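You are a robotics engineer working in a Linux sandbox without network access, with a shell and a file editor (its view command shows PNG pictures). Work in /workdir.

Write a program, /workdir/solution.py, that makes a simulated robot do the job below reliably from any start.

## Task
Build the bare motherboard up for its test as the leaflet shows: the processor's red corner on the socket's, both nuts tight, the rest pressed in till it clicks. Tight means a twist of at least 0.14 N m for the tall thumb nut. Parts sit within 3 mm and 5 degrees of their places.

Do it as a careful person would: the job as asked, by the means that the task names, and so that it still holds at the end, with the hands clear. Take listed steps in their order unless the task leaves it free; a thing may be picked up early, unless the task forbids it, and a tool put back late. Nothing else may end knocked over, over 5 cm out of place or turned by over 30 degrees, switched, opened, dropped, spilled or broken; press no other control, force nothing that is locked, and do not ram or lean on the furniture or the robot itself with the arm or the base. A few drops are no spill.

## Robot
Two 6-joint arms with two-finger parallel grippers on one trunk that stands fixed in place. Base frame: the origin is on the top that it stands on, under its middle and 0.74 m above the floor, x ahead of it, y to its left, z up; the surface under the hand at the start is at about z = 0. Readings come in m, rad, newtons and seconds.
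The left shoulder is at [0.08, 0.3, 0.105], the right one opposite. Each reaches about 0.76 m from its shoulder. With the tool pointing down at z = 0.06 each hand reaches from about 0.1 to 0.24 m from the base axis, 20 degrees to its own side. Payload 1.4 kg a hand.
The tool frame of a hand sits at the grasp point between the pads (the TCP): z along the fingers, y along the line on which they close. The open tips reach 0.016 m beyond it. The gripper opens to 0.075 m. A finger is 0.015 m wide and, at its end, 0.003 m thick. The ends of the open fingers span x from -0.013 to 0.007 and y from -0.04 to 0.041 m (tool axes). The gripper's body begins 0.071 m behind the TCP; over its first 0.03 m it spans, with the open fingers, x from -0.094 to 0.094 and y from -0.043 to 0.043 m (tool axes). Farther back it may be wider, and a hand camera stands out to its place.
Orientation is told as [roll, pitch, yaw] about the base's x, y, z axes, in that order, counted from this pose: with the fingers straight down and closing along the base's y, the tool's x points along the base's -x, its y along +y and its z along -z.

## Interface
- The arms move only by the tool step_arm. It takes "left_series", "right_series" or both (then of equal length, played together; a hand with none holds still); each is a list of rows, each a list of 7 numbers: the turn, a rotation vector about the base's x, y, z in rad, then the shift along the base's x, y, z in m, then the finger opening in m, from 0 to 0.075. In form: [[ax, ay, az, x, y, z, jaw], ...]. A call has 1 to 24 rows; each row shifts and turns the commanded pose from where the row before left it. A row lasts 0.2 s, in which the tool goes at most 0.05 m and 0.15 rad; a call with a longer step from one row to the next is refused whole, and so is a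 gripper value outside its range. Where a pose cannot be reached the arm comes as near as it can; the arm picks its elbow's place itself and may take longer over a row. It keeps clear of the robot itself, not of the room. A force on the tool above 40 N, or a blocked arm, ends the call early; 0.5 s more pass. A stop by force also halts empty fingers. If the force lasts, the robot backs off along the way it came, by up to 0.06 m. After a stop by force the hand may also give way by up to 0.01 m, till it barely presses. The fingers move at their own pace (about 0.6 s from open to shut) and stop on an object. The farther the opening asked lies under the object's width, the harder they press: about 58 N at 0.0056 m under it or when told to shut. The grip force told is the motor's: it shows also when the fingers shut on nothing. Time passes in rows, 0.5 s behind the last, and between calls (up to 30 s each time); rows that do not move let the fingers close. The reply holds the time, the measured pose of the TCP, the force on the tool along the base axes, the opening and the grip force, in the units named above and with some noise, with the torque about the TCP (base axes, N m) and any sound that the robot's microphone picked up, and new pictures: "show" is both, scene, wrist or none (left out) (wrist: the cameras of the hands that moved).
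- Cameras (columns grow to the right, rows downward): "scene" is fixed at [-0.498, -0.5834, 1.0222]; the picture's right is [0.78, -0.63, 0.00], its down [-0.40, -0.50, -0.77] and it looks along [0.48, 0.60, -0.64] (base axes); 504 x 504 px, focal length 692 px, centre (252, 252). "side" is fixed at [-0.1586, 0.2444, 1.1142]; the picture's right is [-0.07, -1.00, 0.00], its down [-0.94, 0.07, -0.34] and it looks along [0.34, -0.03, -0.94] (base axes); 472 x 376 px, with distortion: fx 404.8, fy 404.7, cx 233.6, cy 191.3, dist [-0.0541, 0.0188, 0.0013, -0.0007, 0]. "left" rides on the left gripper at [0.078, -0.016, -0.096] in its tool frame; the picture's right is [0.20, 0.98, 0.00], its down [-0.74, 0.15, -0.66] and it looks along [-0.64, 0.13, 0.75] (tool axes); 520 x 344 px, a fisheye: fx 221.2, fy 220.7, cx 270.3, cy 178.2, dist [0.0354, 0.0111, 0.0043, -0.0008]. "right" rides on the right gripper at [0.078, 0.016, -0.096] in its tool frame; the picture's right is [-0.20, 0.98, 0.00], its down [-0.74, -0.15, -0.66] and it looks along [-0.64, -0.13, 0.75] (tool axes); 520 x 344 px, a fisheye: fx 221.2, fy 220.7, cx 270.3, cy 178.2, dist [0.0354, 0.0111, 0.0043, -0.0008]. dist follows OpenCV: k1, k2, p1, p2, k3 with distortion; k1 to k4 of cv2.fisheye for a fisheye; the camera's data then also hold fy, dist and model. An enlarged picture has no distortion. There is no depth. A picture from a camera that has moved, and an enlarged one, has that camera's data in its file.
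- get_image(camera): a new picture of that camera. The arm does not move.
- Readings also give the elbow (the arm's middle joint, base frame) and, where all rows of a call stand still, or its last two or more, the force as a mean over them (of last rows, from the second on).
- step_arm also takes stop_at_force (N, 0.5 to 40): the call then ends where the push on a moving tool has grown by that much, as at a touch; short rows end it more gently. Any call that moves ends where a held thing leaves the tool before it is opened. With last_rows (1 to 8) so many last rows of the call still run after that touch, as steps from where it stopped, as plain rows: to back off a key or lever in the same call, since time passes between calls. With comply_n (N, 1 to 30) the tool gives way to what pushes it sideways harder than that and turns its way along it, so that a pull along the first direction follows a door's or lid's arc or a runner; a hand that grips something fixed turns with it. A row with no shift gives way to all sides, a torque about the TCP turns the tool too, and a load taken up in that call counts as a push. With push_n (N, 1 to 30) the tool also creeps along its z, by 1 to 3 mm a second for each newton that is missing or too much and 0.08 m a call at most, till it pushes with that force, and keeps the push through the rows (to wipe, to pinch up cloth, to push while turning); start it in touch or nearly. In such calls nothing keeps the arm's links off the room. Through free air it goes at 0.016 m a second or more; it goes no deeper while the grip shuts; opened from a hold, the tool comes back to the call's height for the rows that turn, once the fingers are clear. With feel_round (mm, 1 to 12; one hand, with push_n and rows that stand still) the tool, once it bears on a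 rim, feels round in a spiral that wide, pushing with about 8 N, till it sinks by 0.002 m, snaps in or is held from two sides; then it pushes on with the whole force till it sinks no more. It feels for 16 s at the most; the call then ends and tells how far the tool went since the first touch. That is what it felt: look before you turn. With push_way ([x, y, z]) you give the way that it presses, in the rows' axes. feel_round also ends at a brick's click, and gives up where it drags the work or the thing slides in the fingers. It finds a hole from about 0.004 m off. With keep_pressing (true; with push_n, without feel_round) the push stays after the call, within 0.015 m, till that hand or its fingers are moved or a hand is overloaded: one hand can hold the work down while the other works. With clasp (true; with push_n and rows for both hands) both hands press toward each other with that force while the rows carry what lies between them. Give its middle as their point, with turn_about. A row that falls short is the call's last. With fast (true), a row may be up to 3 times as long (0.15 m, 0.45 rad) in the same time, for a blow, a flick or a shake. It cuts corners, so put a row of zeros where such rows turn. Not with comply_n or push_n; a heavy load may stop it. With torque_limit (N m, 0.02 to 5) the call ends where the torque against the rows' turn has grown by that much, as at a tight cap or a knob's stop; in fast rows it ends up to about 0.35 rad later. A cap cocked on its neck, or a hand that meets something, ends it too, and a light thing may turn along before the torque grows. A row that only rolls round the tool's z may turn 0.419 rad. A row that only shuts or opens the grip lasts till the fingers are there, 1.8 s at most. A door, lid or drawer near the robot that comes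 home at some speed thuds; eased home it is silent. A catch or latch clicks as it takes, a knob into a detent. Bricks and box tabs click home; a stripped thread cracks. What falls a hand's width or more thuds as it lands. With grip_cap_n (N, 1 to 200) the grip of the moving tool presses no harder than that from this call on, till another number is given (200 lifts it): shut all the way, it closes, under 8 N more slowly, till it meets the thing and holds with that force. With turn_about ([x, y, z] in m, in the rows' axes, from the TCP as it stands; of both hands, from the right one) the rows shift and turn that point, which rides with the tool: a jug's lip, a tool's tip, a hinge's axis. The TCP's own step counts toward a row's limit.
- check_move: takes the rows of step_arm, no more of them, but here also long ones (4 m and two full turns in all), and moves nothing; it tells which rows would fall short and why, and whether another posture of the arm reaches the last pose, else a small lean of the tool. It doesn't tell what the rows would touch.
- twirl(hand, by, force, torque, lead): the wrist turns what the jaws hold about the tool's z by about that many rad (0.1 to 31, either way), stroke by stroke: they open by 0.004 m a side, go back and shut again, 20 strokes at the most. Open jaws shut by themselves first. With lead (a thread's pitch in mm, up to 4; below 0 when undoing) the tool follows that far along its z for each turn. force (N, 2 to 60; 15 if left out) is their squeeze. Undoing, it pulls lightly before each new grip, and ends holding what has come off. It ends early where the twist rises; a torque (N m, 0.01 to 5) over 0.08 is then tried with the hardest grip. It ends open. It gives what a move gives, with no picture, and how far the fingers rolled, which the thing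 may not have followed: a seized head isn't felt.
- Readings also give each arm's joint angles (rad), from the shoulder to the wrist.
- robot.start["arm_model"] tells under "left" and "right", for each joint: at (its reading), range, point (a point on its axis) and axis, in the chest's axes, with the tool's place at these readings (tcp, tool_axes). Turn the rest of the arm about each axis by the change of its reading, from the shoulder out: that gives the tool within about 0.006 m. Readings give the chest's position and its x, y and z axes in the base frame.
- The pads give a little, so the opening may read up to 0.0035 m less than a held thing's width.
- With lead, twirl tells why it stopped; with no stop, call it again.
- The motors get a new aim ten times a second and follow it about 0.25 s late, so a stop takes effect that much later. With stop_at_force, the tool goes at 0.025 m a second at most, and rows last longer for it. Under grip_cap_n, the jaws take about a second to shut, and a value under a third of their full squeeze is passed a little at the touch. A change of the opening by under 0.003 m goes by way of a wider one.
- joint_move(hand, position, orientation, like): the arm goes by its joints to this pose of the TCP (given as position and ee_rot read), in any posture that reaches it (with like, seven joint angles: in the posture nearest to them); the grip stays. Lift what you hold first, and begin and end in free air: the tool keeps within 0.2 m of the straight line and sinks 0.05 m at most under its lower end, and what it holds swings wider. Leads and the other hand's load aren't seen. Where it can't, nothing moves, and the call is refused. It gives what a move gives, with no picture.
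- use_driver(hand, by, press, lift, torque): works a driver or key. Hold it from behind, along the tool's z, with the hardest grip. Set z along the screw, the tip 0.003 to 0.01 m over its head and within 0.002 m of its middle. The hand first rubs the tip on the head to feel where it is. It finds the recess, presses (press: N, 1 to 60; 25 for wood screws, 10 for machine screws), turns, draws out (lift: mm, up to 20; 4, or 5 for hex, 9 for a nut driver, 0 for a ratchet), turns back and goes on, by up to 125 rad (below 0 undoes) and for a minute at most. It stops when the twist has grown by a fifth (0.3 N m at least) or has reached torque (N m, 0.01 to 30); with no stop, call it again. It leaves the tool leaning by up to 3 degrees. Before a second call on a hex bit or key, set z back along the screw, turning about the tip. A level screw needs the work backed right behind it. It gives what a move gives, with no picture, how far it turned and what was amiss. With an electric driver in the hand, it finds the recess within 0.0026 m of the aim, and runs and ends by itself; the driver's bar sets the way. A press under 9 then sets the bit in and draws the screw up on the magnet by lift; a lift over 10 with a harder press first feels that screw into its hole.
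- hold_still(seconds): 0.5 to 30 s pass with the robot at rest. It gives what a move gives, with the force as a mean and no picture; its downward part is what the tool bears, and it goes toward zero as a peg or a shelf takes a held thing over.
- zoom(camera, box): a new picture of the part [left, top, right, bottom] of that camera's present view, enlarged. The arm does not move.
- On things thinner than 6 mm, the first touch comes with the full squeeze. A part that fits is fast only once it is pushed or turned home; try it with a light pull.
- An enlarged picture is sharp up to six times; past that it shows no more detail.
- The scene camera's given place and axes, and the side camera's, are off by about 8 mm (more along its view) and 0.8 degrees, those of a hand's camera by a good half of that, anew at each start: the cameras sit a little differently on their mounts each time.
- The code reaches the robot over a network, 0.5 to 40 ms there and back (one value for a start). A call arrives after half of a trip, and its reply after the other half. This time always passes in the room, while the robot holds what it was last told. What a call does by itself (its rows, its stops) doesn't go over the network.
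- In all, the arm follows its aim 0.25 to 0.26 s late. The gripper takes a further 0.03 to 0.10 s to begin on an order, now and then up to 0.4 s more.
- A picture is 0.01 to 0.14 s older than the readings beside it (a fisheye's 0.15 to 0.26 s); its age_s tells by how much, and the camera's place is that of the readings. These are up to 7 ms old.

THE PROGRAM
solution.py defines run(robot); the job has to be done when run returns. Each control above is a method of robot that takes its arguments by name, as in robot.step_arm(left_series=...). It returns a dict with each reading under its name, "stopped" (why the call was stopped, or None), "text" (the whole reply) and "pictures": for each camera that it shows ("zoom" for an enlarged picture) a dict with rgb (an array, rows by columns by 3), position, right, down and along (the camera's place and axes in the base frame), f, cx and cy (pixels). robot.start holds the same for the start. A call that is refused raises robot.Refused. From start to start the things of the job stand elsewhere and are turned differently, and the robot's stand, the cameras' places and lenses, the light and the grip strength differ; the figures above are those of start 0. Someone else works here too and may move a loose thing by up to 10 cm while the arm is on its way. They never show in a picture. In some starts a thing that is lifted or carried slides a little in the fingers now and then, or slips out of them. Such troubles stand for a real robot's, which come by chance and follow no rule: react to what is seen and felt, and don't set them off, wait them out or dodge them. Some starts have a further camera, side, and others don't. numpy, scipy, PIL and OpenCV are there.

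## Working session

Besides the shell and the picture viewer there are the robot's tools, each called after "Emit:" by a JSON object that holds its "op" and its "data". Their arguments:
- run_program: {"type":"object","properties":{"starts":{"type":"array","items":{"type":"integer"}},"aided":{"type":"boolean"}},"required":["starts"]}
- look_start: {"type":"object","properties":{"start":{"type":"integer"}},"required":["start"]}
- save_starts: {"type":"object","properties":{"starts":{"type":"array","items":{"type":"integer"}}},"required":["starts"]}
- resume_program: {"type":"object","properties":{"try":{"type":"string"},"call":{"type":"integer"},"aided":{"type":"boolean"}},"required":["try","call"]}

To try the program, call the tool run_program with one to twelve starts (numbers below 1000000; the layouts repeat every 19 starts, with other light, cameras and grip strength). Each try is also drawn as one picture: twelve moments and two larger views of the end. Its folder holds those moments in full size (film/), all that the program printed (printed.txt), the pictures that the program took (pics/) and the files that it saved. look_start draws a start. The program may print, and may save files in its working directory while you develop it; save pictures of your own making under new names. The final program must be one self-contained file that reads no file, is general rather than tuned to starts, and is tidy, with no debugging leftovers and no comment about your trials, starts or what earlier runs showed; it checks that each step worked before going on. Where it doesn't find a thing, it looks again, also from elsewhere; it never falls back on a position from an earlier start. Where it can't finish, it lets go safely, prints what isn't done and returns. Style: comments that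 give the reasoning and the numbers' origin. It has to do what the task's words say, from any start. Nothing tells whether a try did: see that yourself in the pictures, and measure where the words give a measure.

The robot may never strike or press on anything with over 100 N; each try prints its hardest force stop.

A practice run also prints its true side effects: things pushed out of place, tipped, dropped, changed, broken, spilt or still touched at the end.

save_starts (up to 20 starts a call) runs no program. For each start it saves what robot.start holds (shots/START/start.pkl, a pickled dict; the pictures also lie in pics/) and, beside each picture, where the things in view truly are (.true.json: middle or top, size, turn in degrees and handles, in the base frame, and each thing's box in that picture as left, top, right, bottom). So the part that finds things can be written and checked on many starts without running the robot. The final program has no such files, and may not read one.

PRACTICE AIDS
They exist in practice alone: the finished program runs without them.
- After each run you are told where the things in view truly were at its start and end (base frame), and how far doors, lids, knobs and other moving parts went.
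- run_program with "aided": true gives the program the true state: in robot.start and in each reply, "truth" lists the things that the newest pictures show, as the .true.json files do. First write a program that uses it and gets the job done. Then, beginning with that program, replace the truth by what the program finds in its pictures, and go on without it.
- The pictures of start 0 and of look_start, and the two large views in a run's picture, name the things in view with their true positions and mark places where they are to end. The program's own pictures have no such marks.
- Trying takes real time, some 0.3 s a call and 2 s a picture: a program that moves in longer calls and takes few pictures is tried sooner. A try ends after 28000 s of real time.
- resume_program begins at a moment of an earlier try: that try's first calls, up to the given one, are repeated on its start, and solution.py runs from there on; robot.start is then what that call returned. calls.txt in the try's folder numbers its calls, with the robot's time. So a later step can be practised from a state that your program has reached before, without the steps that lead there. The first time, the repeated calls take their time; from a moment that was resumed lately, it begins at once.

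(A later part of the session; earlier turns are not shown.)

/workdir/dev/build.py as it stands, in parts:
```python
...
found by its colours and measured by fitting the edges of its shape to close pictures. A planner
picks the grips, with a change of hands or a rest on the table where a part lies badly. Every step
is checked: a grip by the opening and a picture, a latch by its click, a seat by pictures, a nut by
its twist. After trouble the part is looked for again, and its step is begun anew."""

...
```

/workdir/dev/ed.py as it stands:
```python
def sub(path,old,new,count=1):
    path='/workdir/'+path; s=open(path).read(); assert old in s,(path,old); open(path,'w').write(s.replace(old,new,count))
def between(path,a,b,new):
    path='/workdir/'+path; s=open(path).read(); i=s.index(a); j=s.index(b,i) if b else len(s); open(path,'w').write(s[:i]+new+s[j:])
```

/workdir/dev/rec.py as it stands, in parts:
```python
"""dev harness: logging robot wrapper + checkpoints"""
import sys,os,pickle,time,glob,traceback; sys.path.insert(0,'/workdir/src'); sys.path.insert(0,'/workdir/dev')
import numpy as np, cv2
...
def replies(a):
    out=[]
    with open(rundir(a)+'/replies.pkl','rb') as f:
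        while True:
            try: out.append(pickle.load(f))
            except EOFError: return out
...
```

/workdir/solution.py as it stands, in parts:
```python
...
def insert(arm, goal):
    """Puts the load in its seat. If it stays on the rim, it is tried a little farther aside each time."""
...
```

```bash
cd /workdir; cp fallback_023.py solution.py; for d in runs/024_*; do echo $d; grep -v "sight\|survey\|check_move\|found" $d/log.txt | cut -c1-170; done
```

```text
runs/024_start1
#100 t151 c16 inspect fan 0.89 0.52 err [ 1.3 -0.3 -0.3] v24
#100 t151 c16 inspect fan 0.89 0.52 err [ 1.3 -0.3 -0.3] v25
#100 t151 c16 FAN AT [ 160.3 -270.1    7.4] [ 95.2 -15.7  26.3] 0.96
#104 t157 c19 rough 4.01 left 148 1.71 9.0 [ 0.9 -0.7  1.   0.   0.2  0.7  0.5] 0.27 22.61
#109 t157 c22 rough 3.19 right 183 1.41 9.0 [-0.6  1.  -0.1 -0.6  0.1  0.7 -0.6] 0.79 13.51
#113 t166 c23 take fan 0.89 [ 4.2  2.4  2.6 -0.8  0.3  0.6] 10.0 err [ 0.5 -0.1  0.4] v26
#119 t172 c23 shut 51.2 53.08 [ 1.9  2.9 -1.9  0.1 -0.3 -0.4]
#120 t173 c23 put [ inf  inf  inf 10.3  inf  inf  1.6 10.4 15.   inf  0.5 10.5 11.7  inf  0.5 10.6]
#124 t186 c24 UNSETTLED 0 [-4.9  0.8  6.3 -0.6 -0.4  7.7]
#134 t198 c25 inspect fan 0.93 0.63 err [-0.2  0.4 -0.7] v27
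#134 t198 c25 inspect fan 0.93 0.63 err [-0.2  0.4 -0.7] v28
#134 t198 c25 FAN AT [ 157.  -447.2   -0.3] [ 6.8 99.8  0.5] 1.0
#135 t198 c27 drag right 14.89 14.05 [ 0. 45.  0.] [ 3.1 -8.2  7.4] [  7.3   1.9 -99.7] 25.48 30.11
#140 t208 c27 dragged [-3.6 24.1  0.5] [-0.1 -0.6  2.4]
#141 t210 c27 dragged [-3.8 32.5  0.4] [-0.3 -1.8  5.1]
#142 t211 c27 dragged [-4.2 44.3  0.2] [ 1.3 -3.2  4.8]
#143 t212 c27 dragged [-4.  54.8  0.3] [-0.3 -1.5  4.7]
#153 t227 c29 inspect fan 0.94 0.63 err [-0.5 -0.1 -1.1] v29
#153 t227 c30 inspect fan 0.94 0.63 err [-0.5 -0.1 -1.1] v30
#153 t227 c30 FAN AT [ 153.6 -394.8   -0.7] [99.7 -7.4 -0.2] 1.0
#155 t227 c32 drag right 12.68 11.33 [ 0. 30.  0.] [  7.9 -19.3   7.4] [ 50.2  -2.6 -86.5] 71.39 26.36
#161 t242 c32 dragged [-2.1 18.1  0.1] [ 0.2 -0.9  5.1]
#162 t243 c32 dragged [-1.9 23.8  0. ] [-0.2 -2.1  5.7]
#163 t244 c32 dragged [-1.  31.5  0.1] [ 0.8 -2.3  5.7]
#164 t246 c32 dragged [-0.8 37.   0.2] [ 0.7 -2.1  6. ]
#173 t255 c34 inspect fan 0.94 0.54 err [-0.5  0.8 -2.1] v31
#173 t255 c34 inspect fan 0.94 0.54 err [-0.5  0.8 -2.1] v32
#173 t255 c34 FAN AT [ 150.6 -349.9   -1.6] [-99.7   7.9  -0. ] 1.0
#175 t255 c36 drag right 13.17 10.47 [-14.1 -14.1   0. ] [ 13.4 -20.6   7.4] [ -2.7 -10.6 -99.4] 25.1 14.88
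#181 t266 c36 dragged [-4.3 -4.   1.3] [1.5 2.  8.7]
#182 t267 c36 dragged [-8.  -7.7  1.3] [2.3 2.3 6.9]
#183 t268 c36 dragged [-12.2 -12.3   1.6] [2.1 0.2 6.8]
#184 t269 c36 dragged [-15.9 -16.1   1.2] [0.2 0.9 6.3]
#193 t278 c38 inspect fan 0.94 0.62 err [ 0.  0. -2.] v33
#193 t278 c38 inspect fan 0.94 0.62 err [ 0.  0. -2.] v34
#193 t278 c38 FAN AT [ 136.1 -365.7   -1.6] [ -8.4 -99.6  -0.4] 1.0
#193 t278 c38 NOW OUT
#193 t278 c40 rough inf left
#197 t278 c43 rough 8.94 right 314 1.65 4.5 [ 0.2 -0.5 -0.2 -0.5  1.  -0.6  0.9] 5.25 3.97
#201 t289 c43 take fan 0.93 [-7.7 -1.4  1.7  0.3 -0.7  0.9] 4.0 err [ 0.3 -0.6 -1.2] v35
#202 t290 c43   > step_arm {} right hand out of reach, approached as far as the arm can: row 1 (row 1: the arm would meet the robot's body; short by 0.003 m and 0.0 rad)
#202 t290 c43 UNSETTLED 0 [13.6 -3.6 -2.2  0.6  1.1 11. ]
#203 t291 c43   > step_arm {} right hand out of reach, approached as far as the arm can: row 1 (row 1: the arm would meet the robot's body; short by 0.011 m and 0.017 rad
#203 t291 c43 TROUBLE something keeps the fingers from it
#215 t309 c45 inspect fan 0.9 0.59 err [ 0.1  0.3 -1.6] v36
#215 t309 c45 inspect fan 0.9 0.59 err [ 0.1  0.3 -1.6] v37
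#215 t309 c45 FAN AT [ 136.2 -365.4   -1.1] [ 8.4 99.6  1.1] 1.0
#215 t309 c45 rough inf left
#251 t309 c47 rough inf right
#251 t309 c48 rough inf left
#296 t309 c51 rough inf right
#296 t309 c52 rough inf left
#325 t309 c55 rough inf right
#325 t309 c55 rough inf left
#356 t309 c58 rough inf right
#356 t309 c59 rough inf left
#395 t309 c63 rough inf right
#397 t309 c66 drag right 13.45 11.22 [ -0. -30.   0.] [  5.5 -18.2   7.2] [ -0.6 -13.4 -99.1] 34.13 16.46
#402 t341 c66 dragged [-0.8 -5.1  1.1] [1.2 3.5 6.2]
#403 t342 c66 dragged [  1.7 -15.8   1.2] [0.  2.1 8.6]
#404 t343 c66 dragged [  2.6 -24.6   1. ] [-0.6  3.3  8.7]
#405 t345 c66 dragged [  2.9 -32.6   1. ] [0.2 3.5 8. ]
#414 t354 c68 inspect fan 0.94 0.62 err [-0.6  0.3 -1.2] v38
#414 t354 c68 inspect fan 0.94 0.62 err [-0.6  0.3 -1.2] v39
#414 t354 c68 FAN AT [ 139.5 -399.4   -0.7] [ -8.7 -99.6  -0.2] 1.0
#414 t354 c68 rough inf left
#418 t354 c71 rough 2.26 right 334 2.11 10.5 [ 0.1 -0.8 -0.2 -0.8 -0.3 -0.9 -0.1] 0.48 18.45
#422 t364 c71 take fan 0.94 [-1.3 -3.  -1.5 -0.3 -0.   0.7] 9.0 err [-1.   0.3 -0.5] v40
#426 t368 c71 shut 50.8 55.4 [ 0.6 -2.   1.8  0.5 -0.1 -0.1]
#427 t369 c72 lay 1.82 [-207.3 -205.7    0.1] 0.0
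runs/024_start20
#101 t151 c16 inspect fan 0.95 0.62 err [ 0.5 -0.8 -0.4] v24
#101 t151 c16 inspect fan 0.95 0.62 err [ 0.5 -0.8 -0.4] v25
#101 t151 c16 FAN AT [ 159.3 -270.     7.3] [-15.2 -98.7  -4.3] 0.96
#105 t158 c19 rough 4.1 left 274 1.48 9.0 [ 0.9 -0.8  0.9  0.1  0.4 -0.2  0.4] 0.31 21.26
#110 t158 c22 rough 3.18 right 293 1.56 6.0 [-0.3  0.4 -0.1 -0.5 -0.3  0.5  0. ] 0.51 18.4
#114 t168 c22 take fan 0.95 [-1.  -1.9 -0.1  0.  -0.1  0.6] 11.0 err [ 0.5 -0.9  0.2] v26
#121 t175 c22 shut 50.2 56.08 [-2.6 -1.  -0.   0.2  0.5 -0.3]
#122 t176 c22 put [ inf 12.1 10.3  inf  inf 10.5 10.4  inf  inf 10.5 10.5  inf  inf 10.7 10.6  inf]
#126 t181 c22 UNSETTLED 1 [-2.3 -0.2  7.7 -0.3  0.2  4.7]
#138 t201 c25 inspect fan 0.96 0.48 err [-0.7 -1.6 -0.9] v27
#138 t201 c25 inspect fan 0.96 0.48 err [-0.7 -1.6 -0.9] v28
#138 t201 c25 FAN AT [ 135.2 -367.    -0.5] [ 16.  -98.7   0.9] 1.0
#138 t201 c29 TROUBLE no hand gets at it
#146 t221 c32 inspect fan 0.97 0.54 err [ 0.3 -1.3 -0.9] v29
#146 t221 c32 inspect fan 0.97 0.54 err [ 0.3 -1.3 -0.9] v30
#146 t221 c32 FAN AT [ 136.2 -366.7   -0.4] [-15.9  98.7  -0.4] 1.0
#148 t221 c34 drag right 15.13 10.88 [ 0. 20.  0.] [ 21.1 -15.3   7.6] [ -2.1 -12.3 -99.2] 29.09 9.73
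#153 t231 c34 dragged [-2.5 12.3  0.6] [ 0.3 -2.4  5.3]
#154 t232 c34 dragged [-2.2 18.2  0.4] [-1.2 -3.2  4.8]
#155 t233 c34 dragged [-1.7 22.4  0.3] [ 0.8 -2.2  4.5]
#156 t234 c34 dragged [-1.3 25.8  0.4] [ 0.  -1.6  4.7]
#165 t251 c37 inspect fan 0.93 0.55 err [-0.6 -0.3 -0.5] v31
#165 t251 c37 inspect fan 0.93 0.55 err [-0.6 -0.3 -0.5] v32
#165 t251 c37 FAN AT [ 135.3 -340.6   -0. ] [98.  20.   0.2] 1.0
#168 t259 c39 drag right 21.43 10.62 [14.1 14.1  0. ] [ -1.9 -13.2   7.5] [  8.3  32.9 -94.1] 33.74 0.37
#174 t269 c39 dragged [7.  8.6 0.9] [-0.6 -1.4  1. ]
#175 t270 c39 dragged [10.5 10.4  0.7] [-2.6 -0.3  2.5]
#176 t271 c39 dragged [14.6 14.   0.5] [-0.9  0.9  1.8]
#177 t272 c39 dragged [17.6 17.1  0.7] [ 0.8 -2.5  1.7]
#186 t289 c42 inspect fan 0.94 0.63 err [-1.2 -0.4 -0.4] v33
#186 t289 c42 inspect fan 0.94 0.63 err [-1.2 -0.4 -0.4] v34
#186 t289 c42 FAN AT [ 149.6 -323.7    0. ] [ 19.1 -98.2  -0. ] 1.0
#186 t289 c42 NOW OUT
#186 t289 c45 rough inf left
runs/024_start8
#96 t140 c15 inspect fan 0.94 0.59 err [-0.4 -0.9 -0.4] v23
#96 t140 c15 inspect fan 0.94 0.59 err [-0.4 -0.9 -0.4] v24
#96 t140 c15 FAN AT [ 185.5 -279.3    8.3] [ 95.  -30.1  -7.9] 0.96
#96 t140 c17 rough 1.42 left 142 4.79 13.5 [-0.1  0.3 -0.1  0.3 -0.1 -0.4  0.6] 0.11 56.77
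#100 t140 c20 rough 1.36 right 175 5.0 13.5 [ 0.1  0.9  0.  -0.7 -0.   0.6  0.6] 0.17 35.42
#103 t150 c20 take fan 0.88 [-0.8  4.4  2.9 -0.4 -0.5  0.6] 6.0 err [-0.7 -1.5  0.3] v25
#107 t154 c20 shut 49.1 59.29 [-3.   2.7  0.4  0.6 -0.4 -0.4]
#108 t156 c20 put [ inf  0.6 10.2  inf  inf  0.3 10.3 13.7  inf  0.4 10.4 11.5  inf  0.5 10.5 10.7]
#121 t180 c24 inspect fan 0.96 0.64 err [-0.  -2.2 -0. ] v26
#121 t180 c24 inspect fan 0.96 0.64 err [-0.  -2.2 -0. ] v27
#121 t180 c24 FAN AT [ 149.1 -430.7    0.4] [-96.9  24.7  -0.4] 1.0
#122 t180 c26 drag right 11.92 10.67 [ 0. 45.  0.] [11.2  5.1  7.5] [ 50.7   5.4 -86. ] 64.41 24.05
#128 t195 c26 dragged [-3.3 25.3 -0.1] [-0.2 -1.5  5. ]
#129 t197 c26 dragged [-1.9 33.7 -0.5] [-0.8 -3.1  5.7]
#130 t198 c26 dragged [-1.3 44.6 -0.2] [-1.4 -3.   5.3]
#131 t199 c26 dragged [-2.5 58.5 -0.1] [-0.1 -3.6  4.8]
#140 t213 c28 inspect fan 0.93 0.59 err [-0.4 -0.7 -0.5] v28
#140 t213 c28 inspect fan 0.93 0.59 err [-0.4 -0.7 -0.5] v29
#140 t213 c28 FAN AT [ 145.6 -366.2   -0. ] [23.5 97.2  0.1] 1.0
#143 t222 c31 drag right 12.19 10.57 [ -0. -20.   0.] [-2.2 -5.9  7.5] [  4.9  -5.9 -99.7] 41.92 18.54
#149 t232 c31 dragged [ 0.8 -7.5  0.3] [0.2 1.6 6. ]
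#150 t233 c31 dragged [  1.8 -13.4   0.2] [-0.5  1.9  5.1]
#151 t234 c31 dragged [  1.7 -17.1   0.1] [-0.6  2.3  7.7]
#152 t235 c31 dragged [  1.8 -22.6   0.3] [-1.8  2.8  5.4]
#161 t247 c33 inspect fan 0.96 0.64 err [ 0.5 -1.9 -0. ] v30
#161 t247 c33 inspect fan 0.96 0.64 err [ 0.5 -1.9 -0. ] v31
#161 t247 c33 FAN AT [ 147.6 -390.3    0.4] [-23.7 -97.2   0.3] 1.0
#163 t247 c36 drag right 11.24 9.8 [ 0. 20.  0.] [ -0.1 -19.2   7.5] [ 45.1   2.1 -89.2] 72.67 24.08
#169 t262 c36 dragged [-3.2 16.2 -0.5] [-0.5 -2.3  6.5]
#170 t263 c36 dragged [-2.9 21.6 -0.3] [ 1.4 -2.1  5.8]
#171 t264 c36 dragged [-2.8 27.5 -0.3] [ 1.9 -2.3  6.8]
#172 t264 c36 dragged [-2.7 30.1 -0.2] [-0.6 -4.7  4.8]
#181 t277 c38 inspect fan 0.96 0.58 err [-0.3 -0.5 -1.4] v32
#181 t277 c38 inspect fan 0.96 0.58 err [-0.3 -0.5 -1.4] v33
#181 t277 c38 FAN AT [ 144.7 -356.9   -1. ] [ 96.7 -25.6   0.4] 1.0
#181 t277 c38 NOW OUT
#181 t277 c41 rough inf left
#229 t287 c44 rough inf right
#229 t287 c47 rough inf left
#282 t287 c49 rough inf right
#282 t287 c52 rough inf left
#326 t287 c54 rough inf right
#326 t287 c57 rough inf left
#376 t287 c60 rough inf right
#376 t287 c63 rough inf left
#427 t287 c67 rough inf right
#429 t287 c70 drag right 14.03 11.07 [ -0. -45.   0.] [21.8  7.3  7.6] [ 12.2  34.  -93.3] 19.36 13.52
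#435 t331 c71 dragged [  1.  -12.8   0.5] [0.2 1.8 6.3]
#436 t333 c71 dragged [  2.8 -26.9   0.5] [0.8 2.9 5.1]
#437 t334 c71 dragged [  2.9 -37.2   0.4] [0.2 2.2 6. ]
#438 t335 c71 dragged [  3.3 -48.3   0.5] [-0.8  2.3  6.5]
#447 t347 c73 inspect fan 0.95 0.64 err [-1.3 -2.6  0.5] v34
#447 t347 c73 inspect fan 0.95 0.64 err [-1.3 -2.6  0.5] v35
#447 t347 c73 FAN AT [ 147.8 -408.1    0.9] [-28.9 -95.7   0.5] 1.0
#447 t347 c73 rough inf left
#452 t347 c76 rough 1.76 right 322 3.23 12.0 [ 0.1 -0.  -0.3 -1.  -0.1 -0.3  0.2] 0.3 23.73
#456 t356 c76 take fan 0.95 [-8.2  1.   0.9 -0.2  1.3 -0.2] 11.0 err [-1.5 -1.2  0.2] v36
#461 t360 c76 shut 51.1 56.85 [-4.2  3.7  1.2  0.2 -0.2 -0.4]
#462 t362 c77 lay 0.76 [-205.  -206.7    0.2] 0.0
#476 t384 c79 inspect fan 0.91 0.62 err [ 0.2 -0.  -1. ] v37
#476 t384 c79 inspect fan 0.91 0.62 err [ 0.2 -0.  -1. ] v38
#476 t384 c79 FAN AT [ 125.8 -131.5   -0.6] [-24.1  97.1  -0.1] 1.0
```

```bash
cd /workdir; grep "found" runs/024_start20/log.txt | cut -c1-150; python3 - <<'E'
import sys; sys.path.insert(0,'/workdir/dev')
from rec import *
last={}
for k,(n,kw,r) in enumerate(replies('24_20'),1):
    for t in r.get('truth') or []:
        if ('nut' in t['name'] and t['centre'][1]<0) or 'shirt' in t['name']:
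            c=np.round(np.array(t['centre'])*1e3)
            if t['name'] not in last or np.abs(c-last[t['name']]).max()>2: print(k,n,t['name'],c); last[t['name']]=c
E
cat > /tmp/e.py <<'E'
import sys; sys.path.insert(0,'/workdir/dev')
from ed import *
sub('dev/build.py',"""picks the grips, with a change of hands or a rest on the table where a part lies badly. Every step
is checked: a grip by the opening and a picture, a latch by its click, a seat by pictures, a nut by
its twist. After trouble the part is looked for again, and its step is begun anew.""",
"""picks the grips, with a change of hands or a rest on the table where a part lies badly; a cornered
part is first drawn out with a fingertip. Every step is checked: a grip by the opening and a
picture, a latch by its click, a seat by pictures, a nut by its twist. After trouble the part is
looked for again, and its step is begun anew.""")
E
python3 /tmp/e.py; python3 dev/build.py && python3 dev/lint.py solution.py; python3 -c "import solution; print('ok')"; diff fallback_023.py solution.py; grep -n -i "#.*\b\(trial\|starts\?\|runs\?\|debug\|layout\)\b" solution.py
```

```text
#94 t138 c10 found processor 0.91 0.27 at [-115 -178   27]
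#94 t138 c11 found socket frame 0.94 0.57 at [ -46 -268   22]
#94 t138 c11 found cooler 0.89 0.4 at [  30 -268   28]
#94 t138 c13 found fan 0.88 0.52 at [-171 -344   14]
#94 t138 c14 found thumb nut 0.92 0.29 at [-168 -232   17]
1 step_arm tall thumb nut [ 160. -157.   19.]
1 step_arm blue staff t-shirt [ 327. -415.   44.]
124 step_arm tall thumb nut [ 171. -160.   14.]
124 step_arm blue staff t-shirt [ 322. -440.   42.]
125 step_arm blue staff t-shirt [ 321. -438.   39.]
129 step_arm blue staff t-shirt [ 322. -442.   39.]
130 step_arm blue staff t-shirt [ 327. -443.   41.]
132 step_arm blue staff t-shirt [ 333. -434.   40.]
2576 lines
long lines []
ok
6,8c6,9
< picks the grips, with a change of hands or a rest on the table where a part lies badly. Every step
< is checked: a grip by the opening and a picture, a latch by its click, a seat by pictures, a nut by
< its twist. After trouble the part is looked for again, and its step is begun anew."""
---
> picks the grips, with a change of hands or a rest on the table where a part lies badly; a cornered
> part is first drawn out with a fingertip. Every step is checked: a grip by the opening and a
> picture, a latch by its click, a seat by pictures, a nut by its twist. After trouble the part is
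> looked for again, and its step is begun anew."""
1987c1988
<     """The best bred grip that the robot permits, sought ever farther from the robot's body."""
---
>     """The best bred grip that the robot permits, if any, sought ever farther from the robot's body."""
1991a1993,2024
>     return None
> 
> 
> def best_drag(bench, thing):
>     """How to draw a cornered part, by a fingertip on its top, to where it is better gripped or at
>     least nearer to the board: the arm, the tool's pose, the opening, that fingertip and the way."""
>     random, count = bench.random, 20000
>     ways = np.array([length * MM * spin[:3, 0] for spin in SPINS for length in (20, 30, 45)])
>     ways = ways[covers(UNSEEN, thing.middle + ways) | (ways @ thing.middle < 0)]
>     ends = shifted(thing.pose, ways)
>     after = norm(thing.middle + ways) / 0.05 + [min(reach_costs(bench, thing, end).min(), 10) for end in ends]
>     after[room_around(bench, thing, ends) < min(room_around(bench, thing, thing.pose), 0)] = np.inf
>     # Spots on the part's top, drawn a fifth of the way in from its edges.
>     eye = thing.middle + Z
>     rays = random.uniform(-1, 1, (count, 3)) * thing.shape.radius * [1, 1, 0] - Z
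>     reach = cast(eye, rays, [(thing.shape, thing.pose)])[0]
>     tops = random.choice(np.flatnonzero(reach < reach.min() + 3 * MM), count)
>     spots = eye + reach[tops, None] * rays[tops] * [0.8, 0.8, 1]
>     turns = Rotation.from_euler('ZYX', random.uniform(-1, 1, (count, 3)) * [np.pi, 0.7, 0.4] + np.pi * Y).as_matrix()
>     openings, picks = random.uniform(5 * MM, WIDEST, count), random.choice(np.argsort(after)[:4], count)
>     # What touches is the lowest corner of the lower finger.
>     tips = TIP * Z - np.sign(turns[:, 2]) * (6 * MM * X + np.outer(openings / 2 + 1.5 * MM, Y))
>     tools = pose(spots, turns) @ pose(-tips)
>     stops = np.stack([shifted(tools, share * ways[picks] + rise * Z) for share in (0, 1) for rise in (0, HOVER)], 1)
>     for arm in sorted(bench.arms, key=lambda arm: norm(apply(bench.base, arm.linkage.foot) - thing.middle)):
>         q, strain = posture_costs(arm, stops)
>         costs = after[picks] + 3 * strain.max(1) + norm(spots - thing.middle) / thing.shape.radius
>         bodies = bench.bodies(thing, *bench.arms) + bench.other(arm).bodies(arm.RESTING)
>         for k in np.argsort(costs)[:min(np.isfinite(costs).sum(), 1000)]:
>             if (arm.clearance(q[k], openings[k], bodies).min() > 3 * MM
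>                     and all(permitted(arm, stop, HOVER) for stop in stops[k, ::2])):
>                 return arm, tools[k], openings[k], tips[k], ways[picks[k]]
2175a2209,2221
> def drag(thing, arm, tool, opening, tip, way):
>     """Presses a fingertip on a part and draws it along. 5 N is more than the joints' friction takes."""
>     arm.bench.other(arm).park()
>     arm.jaw = opening
>     arm.travel(arm.posture(shifted(tool, HOVER * Z)))
>     arm.settle(shifted(tool, 3 * MM * Z), 2, 1, 0.02, tip)
>     arm.slide(arm.leaning(tool, tip, -5 * Z), 3 * MM)
>     for share in (0.25, 0.5, 0.75, 1):
>         arm.slide(arm.leaning(shifted(tool, share * way), tip, 3 * unit(way) - 5 * Z), 3 * MM)
>     arm.glide(shifted(arm.tool, HOVER * Z), 5 * MM)
>     thing.pose = shifted(thing.pose, way)
> 
> 
2177c2223,2224
<     """Lays a part down in an open place, out of the hand or from where it lies."""
---
>     """Lays a part down in an open place, out of the hand or from where it lies. One that no grip
>     gets at is only drawn some way out of its corner."""
2180c2227,2230
<         arm, tool, shut, opening = rough_grip(bench, thing)
---
>         grip = rough_grip(bench, thing)
>         if not grip:
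>             return drag(thing, *best_drag(bench, thing))
>         arm, tool, shut, opening = grip
2186c2236
<     set_down(arm, lying_pose(arm, sides))
---
>     return set_down(arm, lying_pose(arm, sides))
```

```bash
cd /workdir; cp solution.py dev/build_025.py; md5sum solution.py
```

```text
5f5ab07f9ee8414c7a15589366d937d8  solution.py
```

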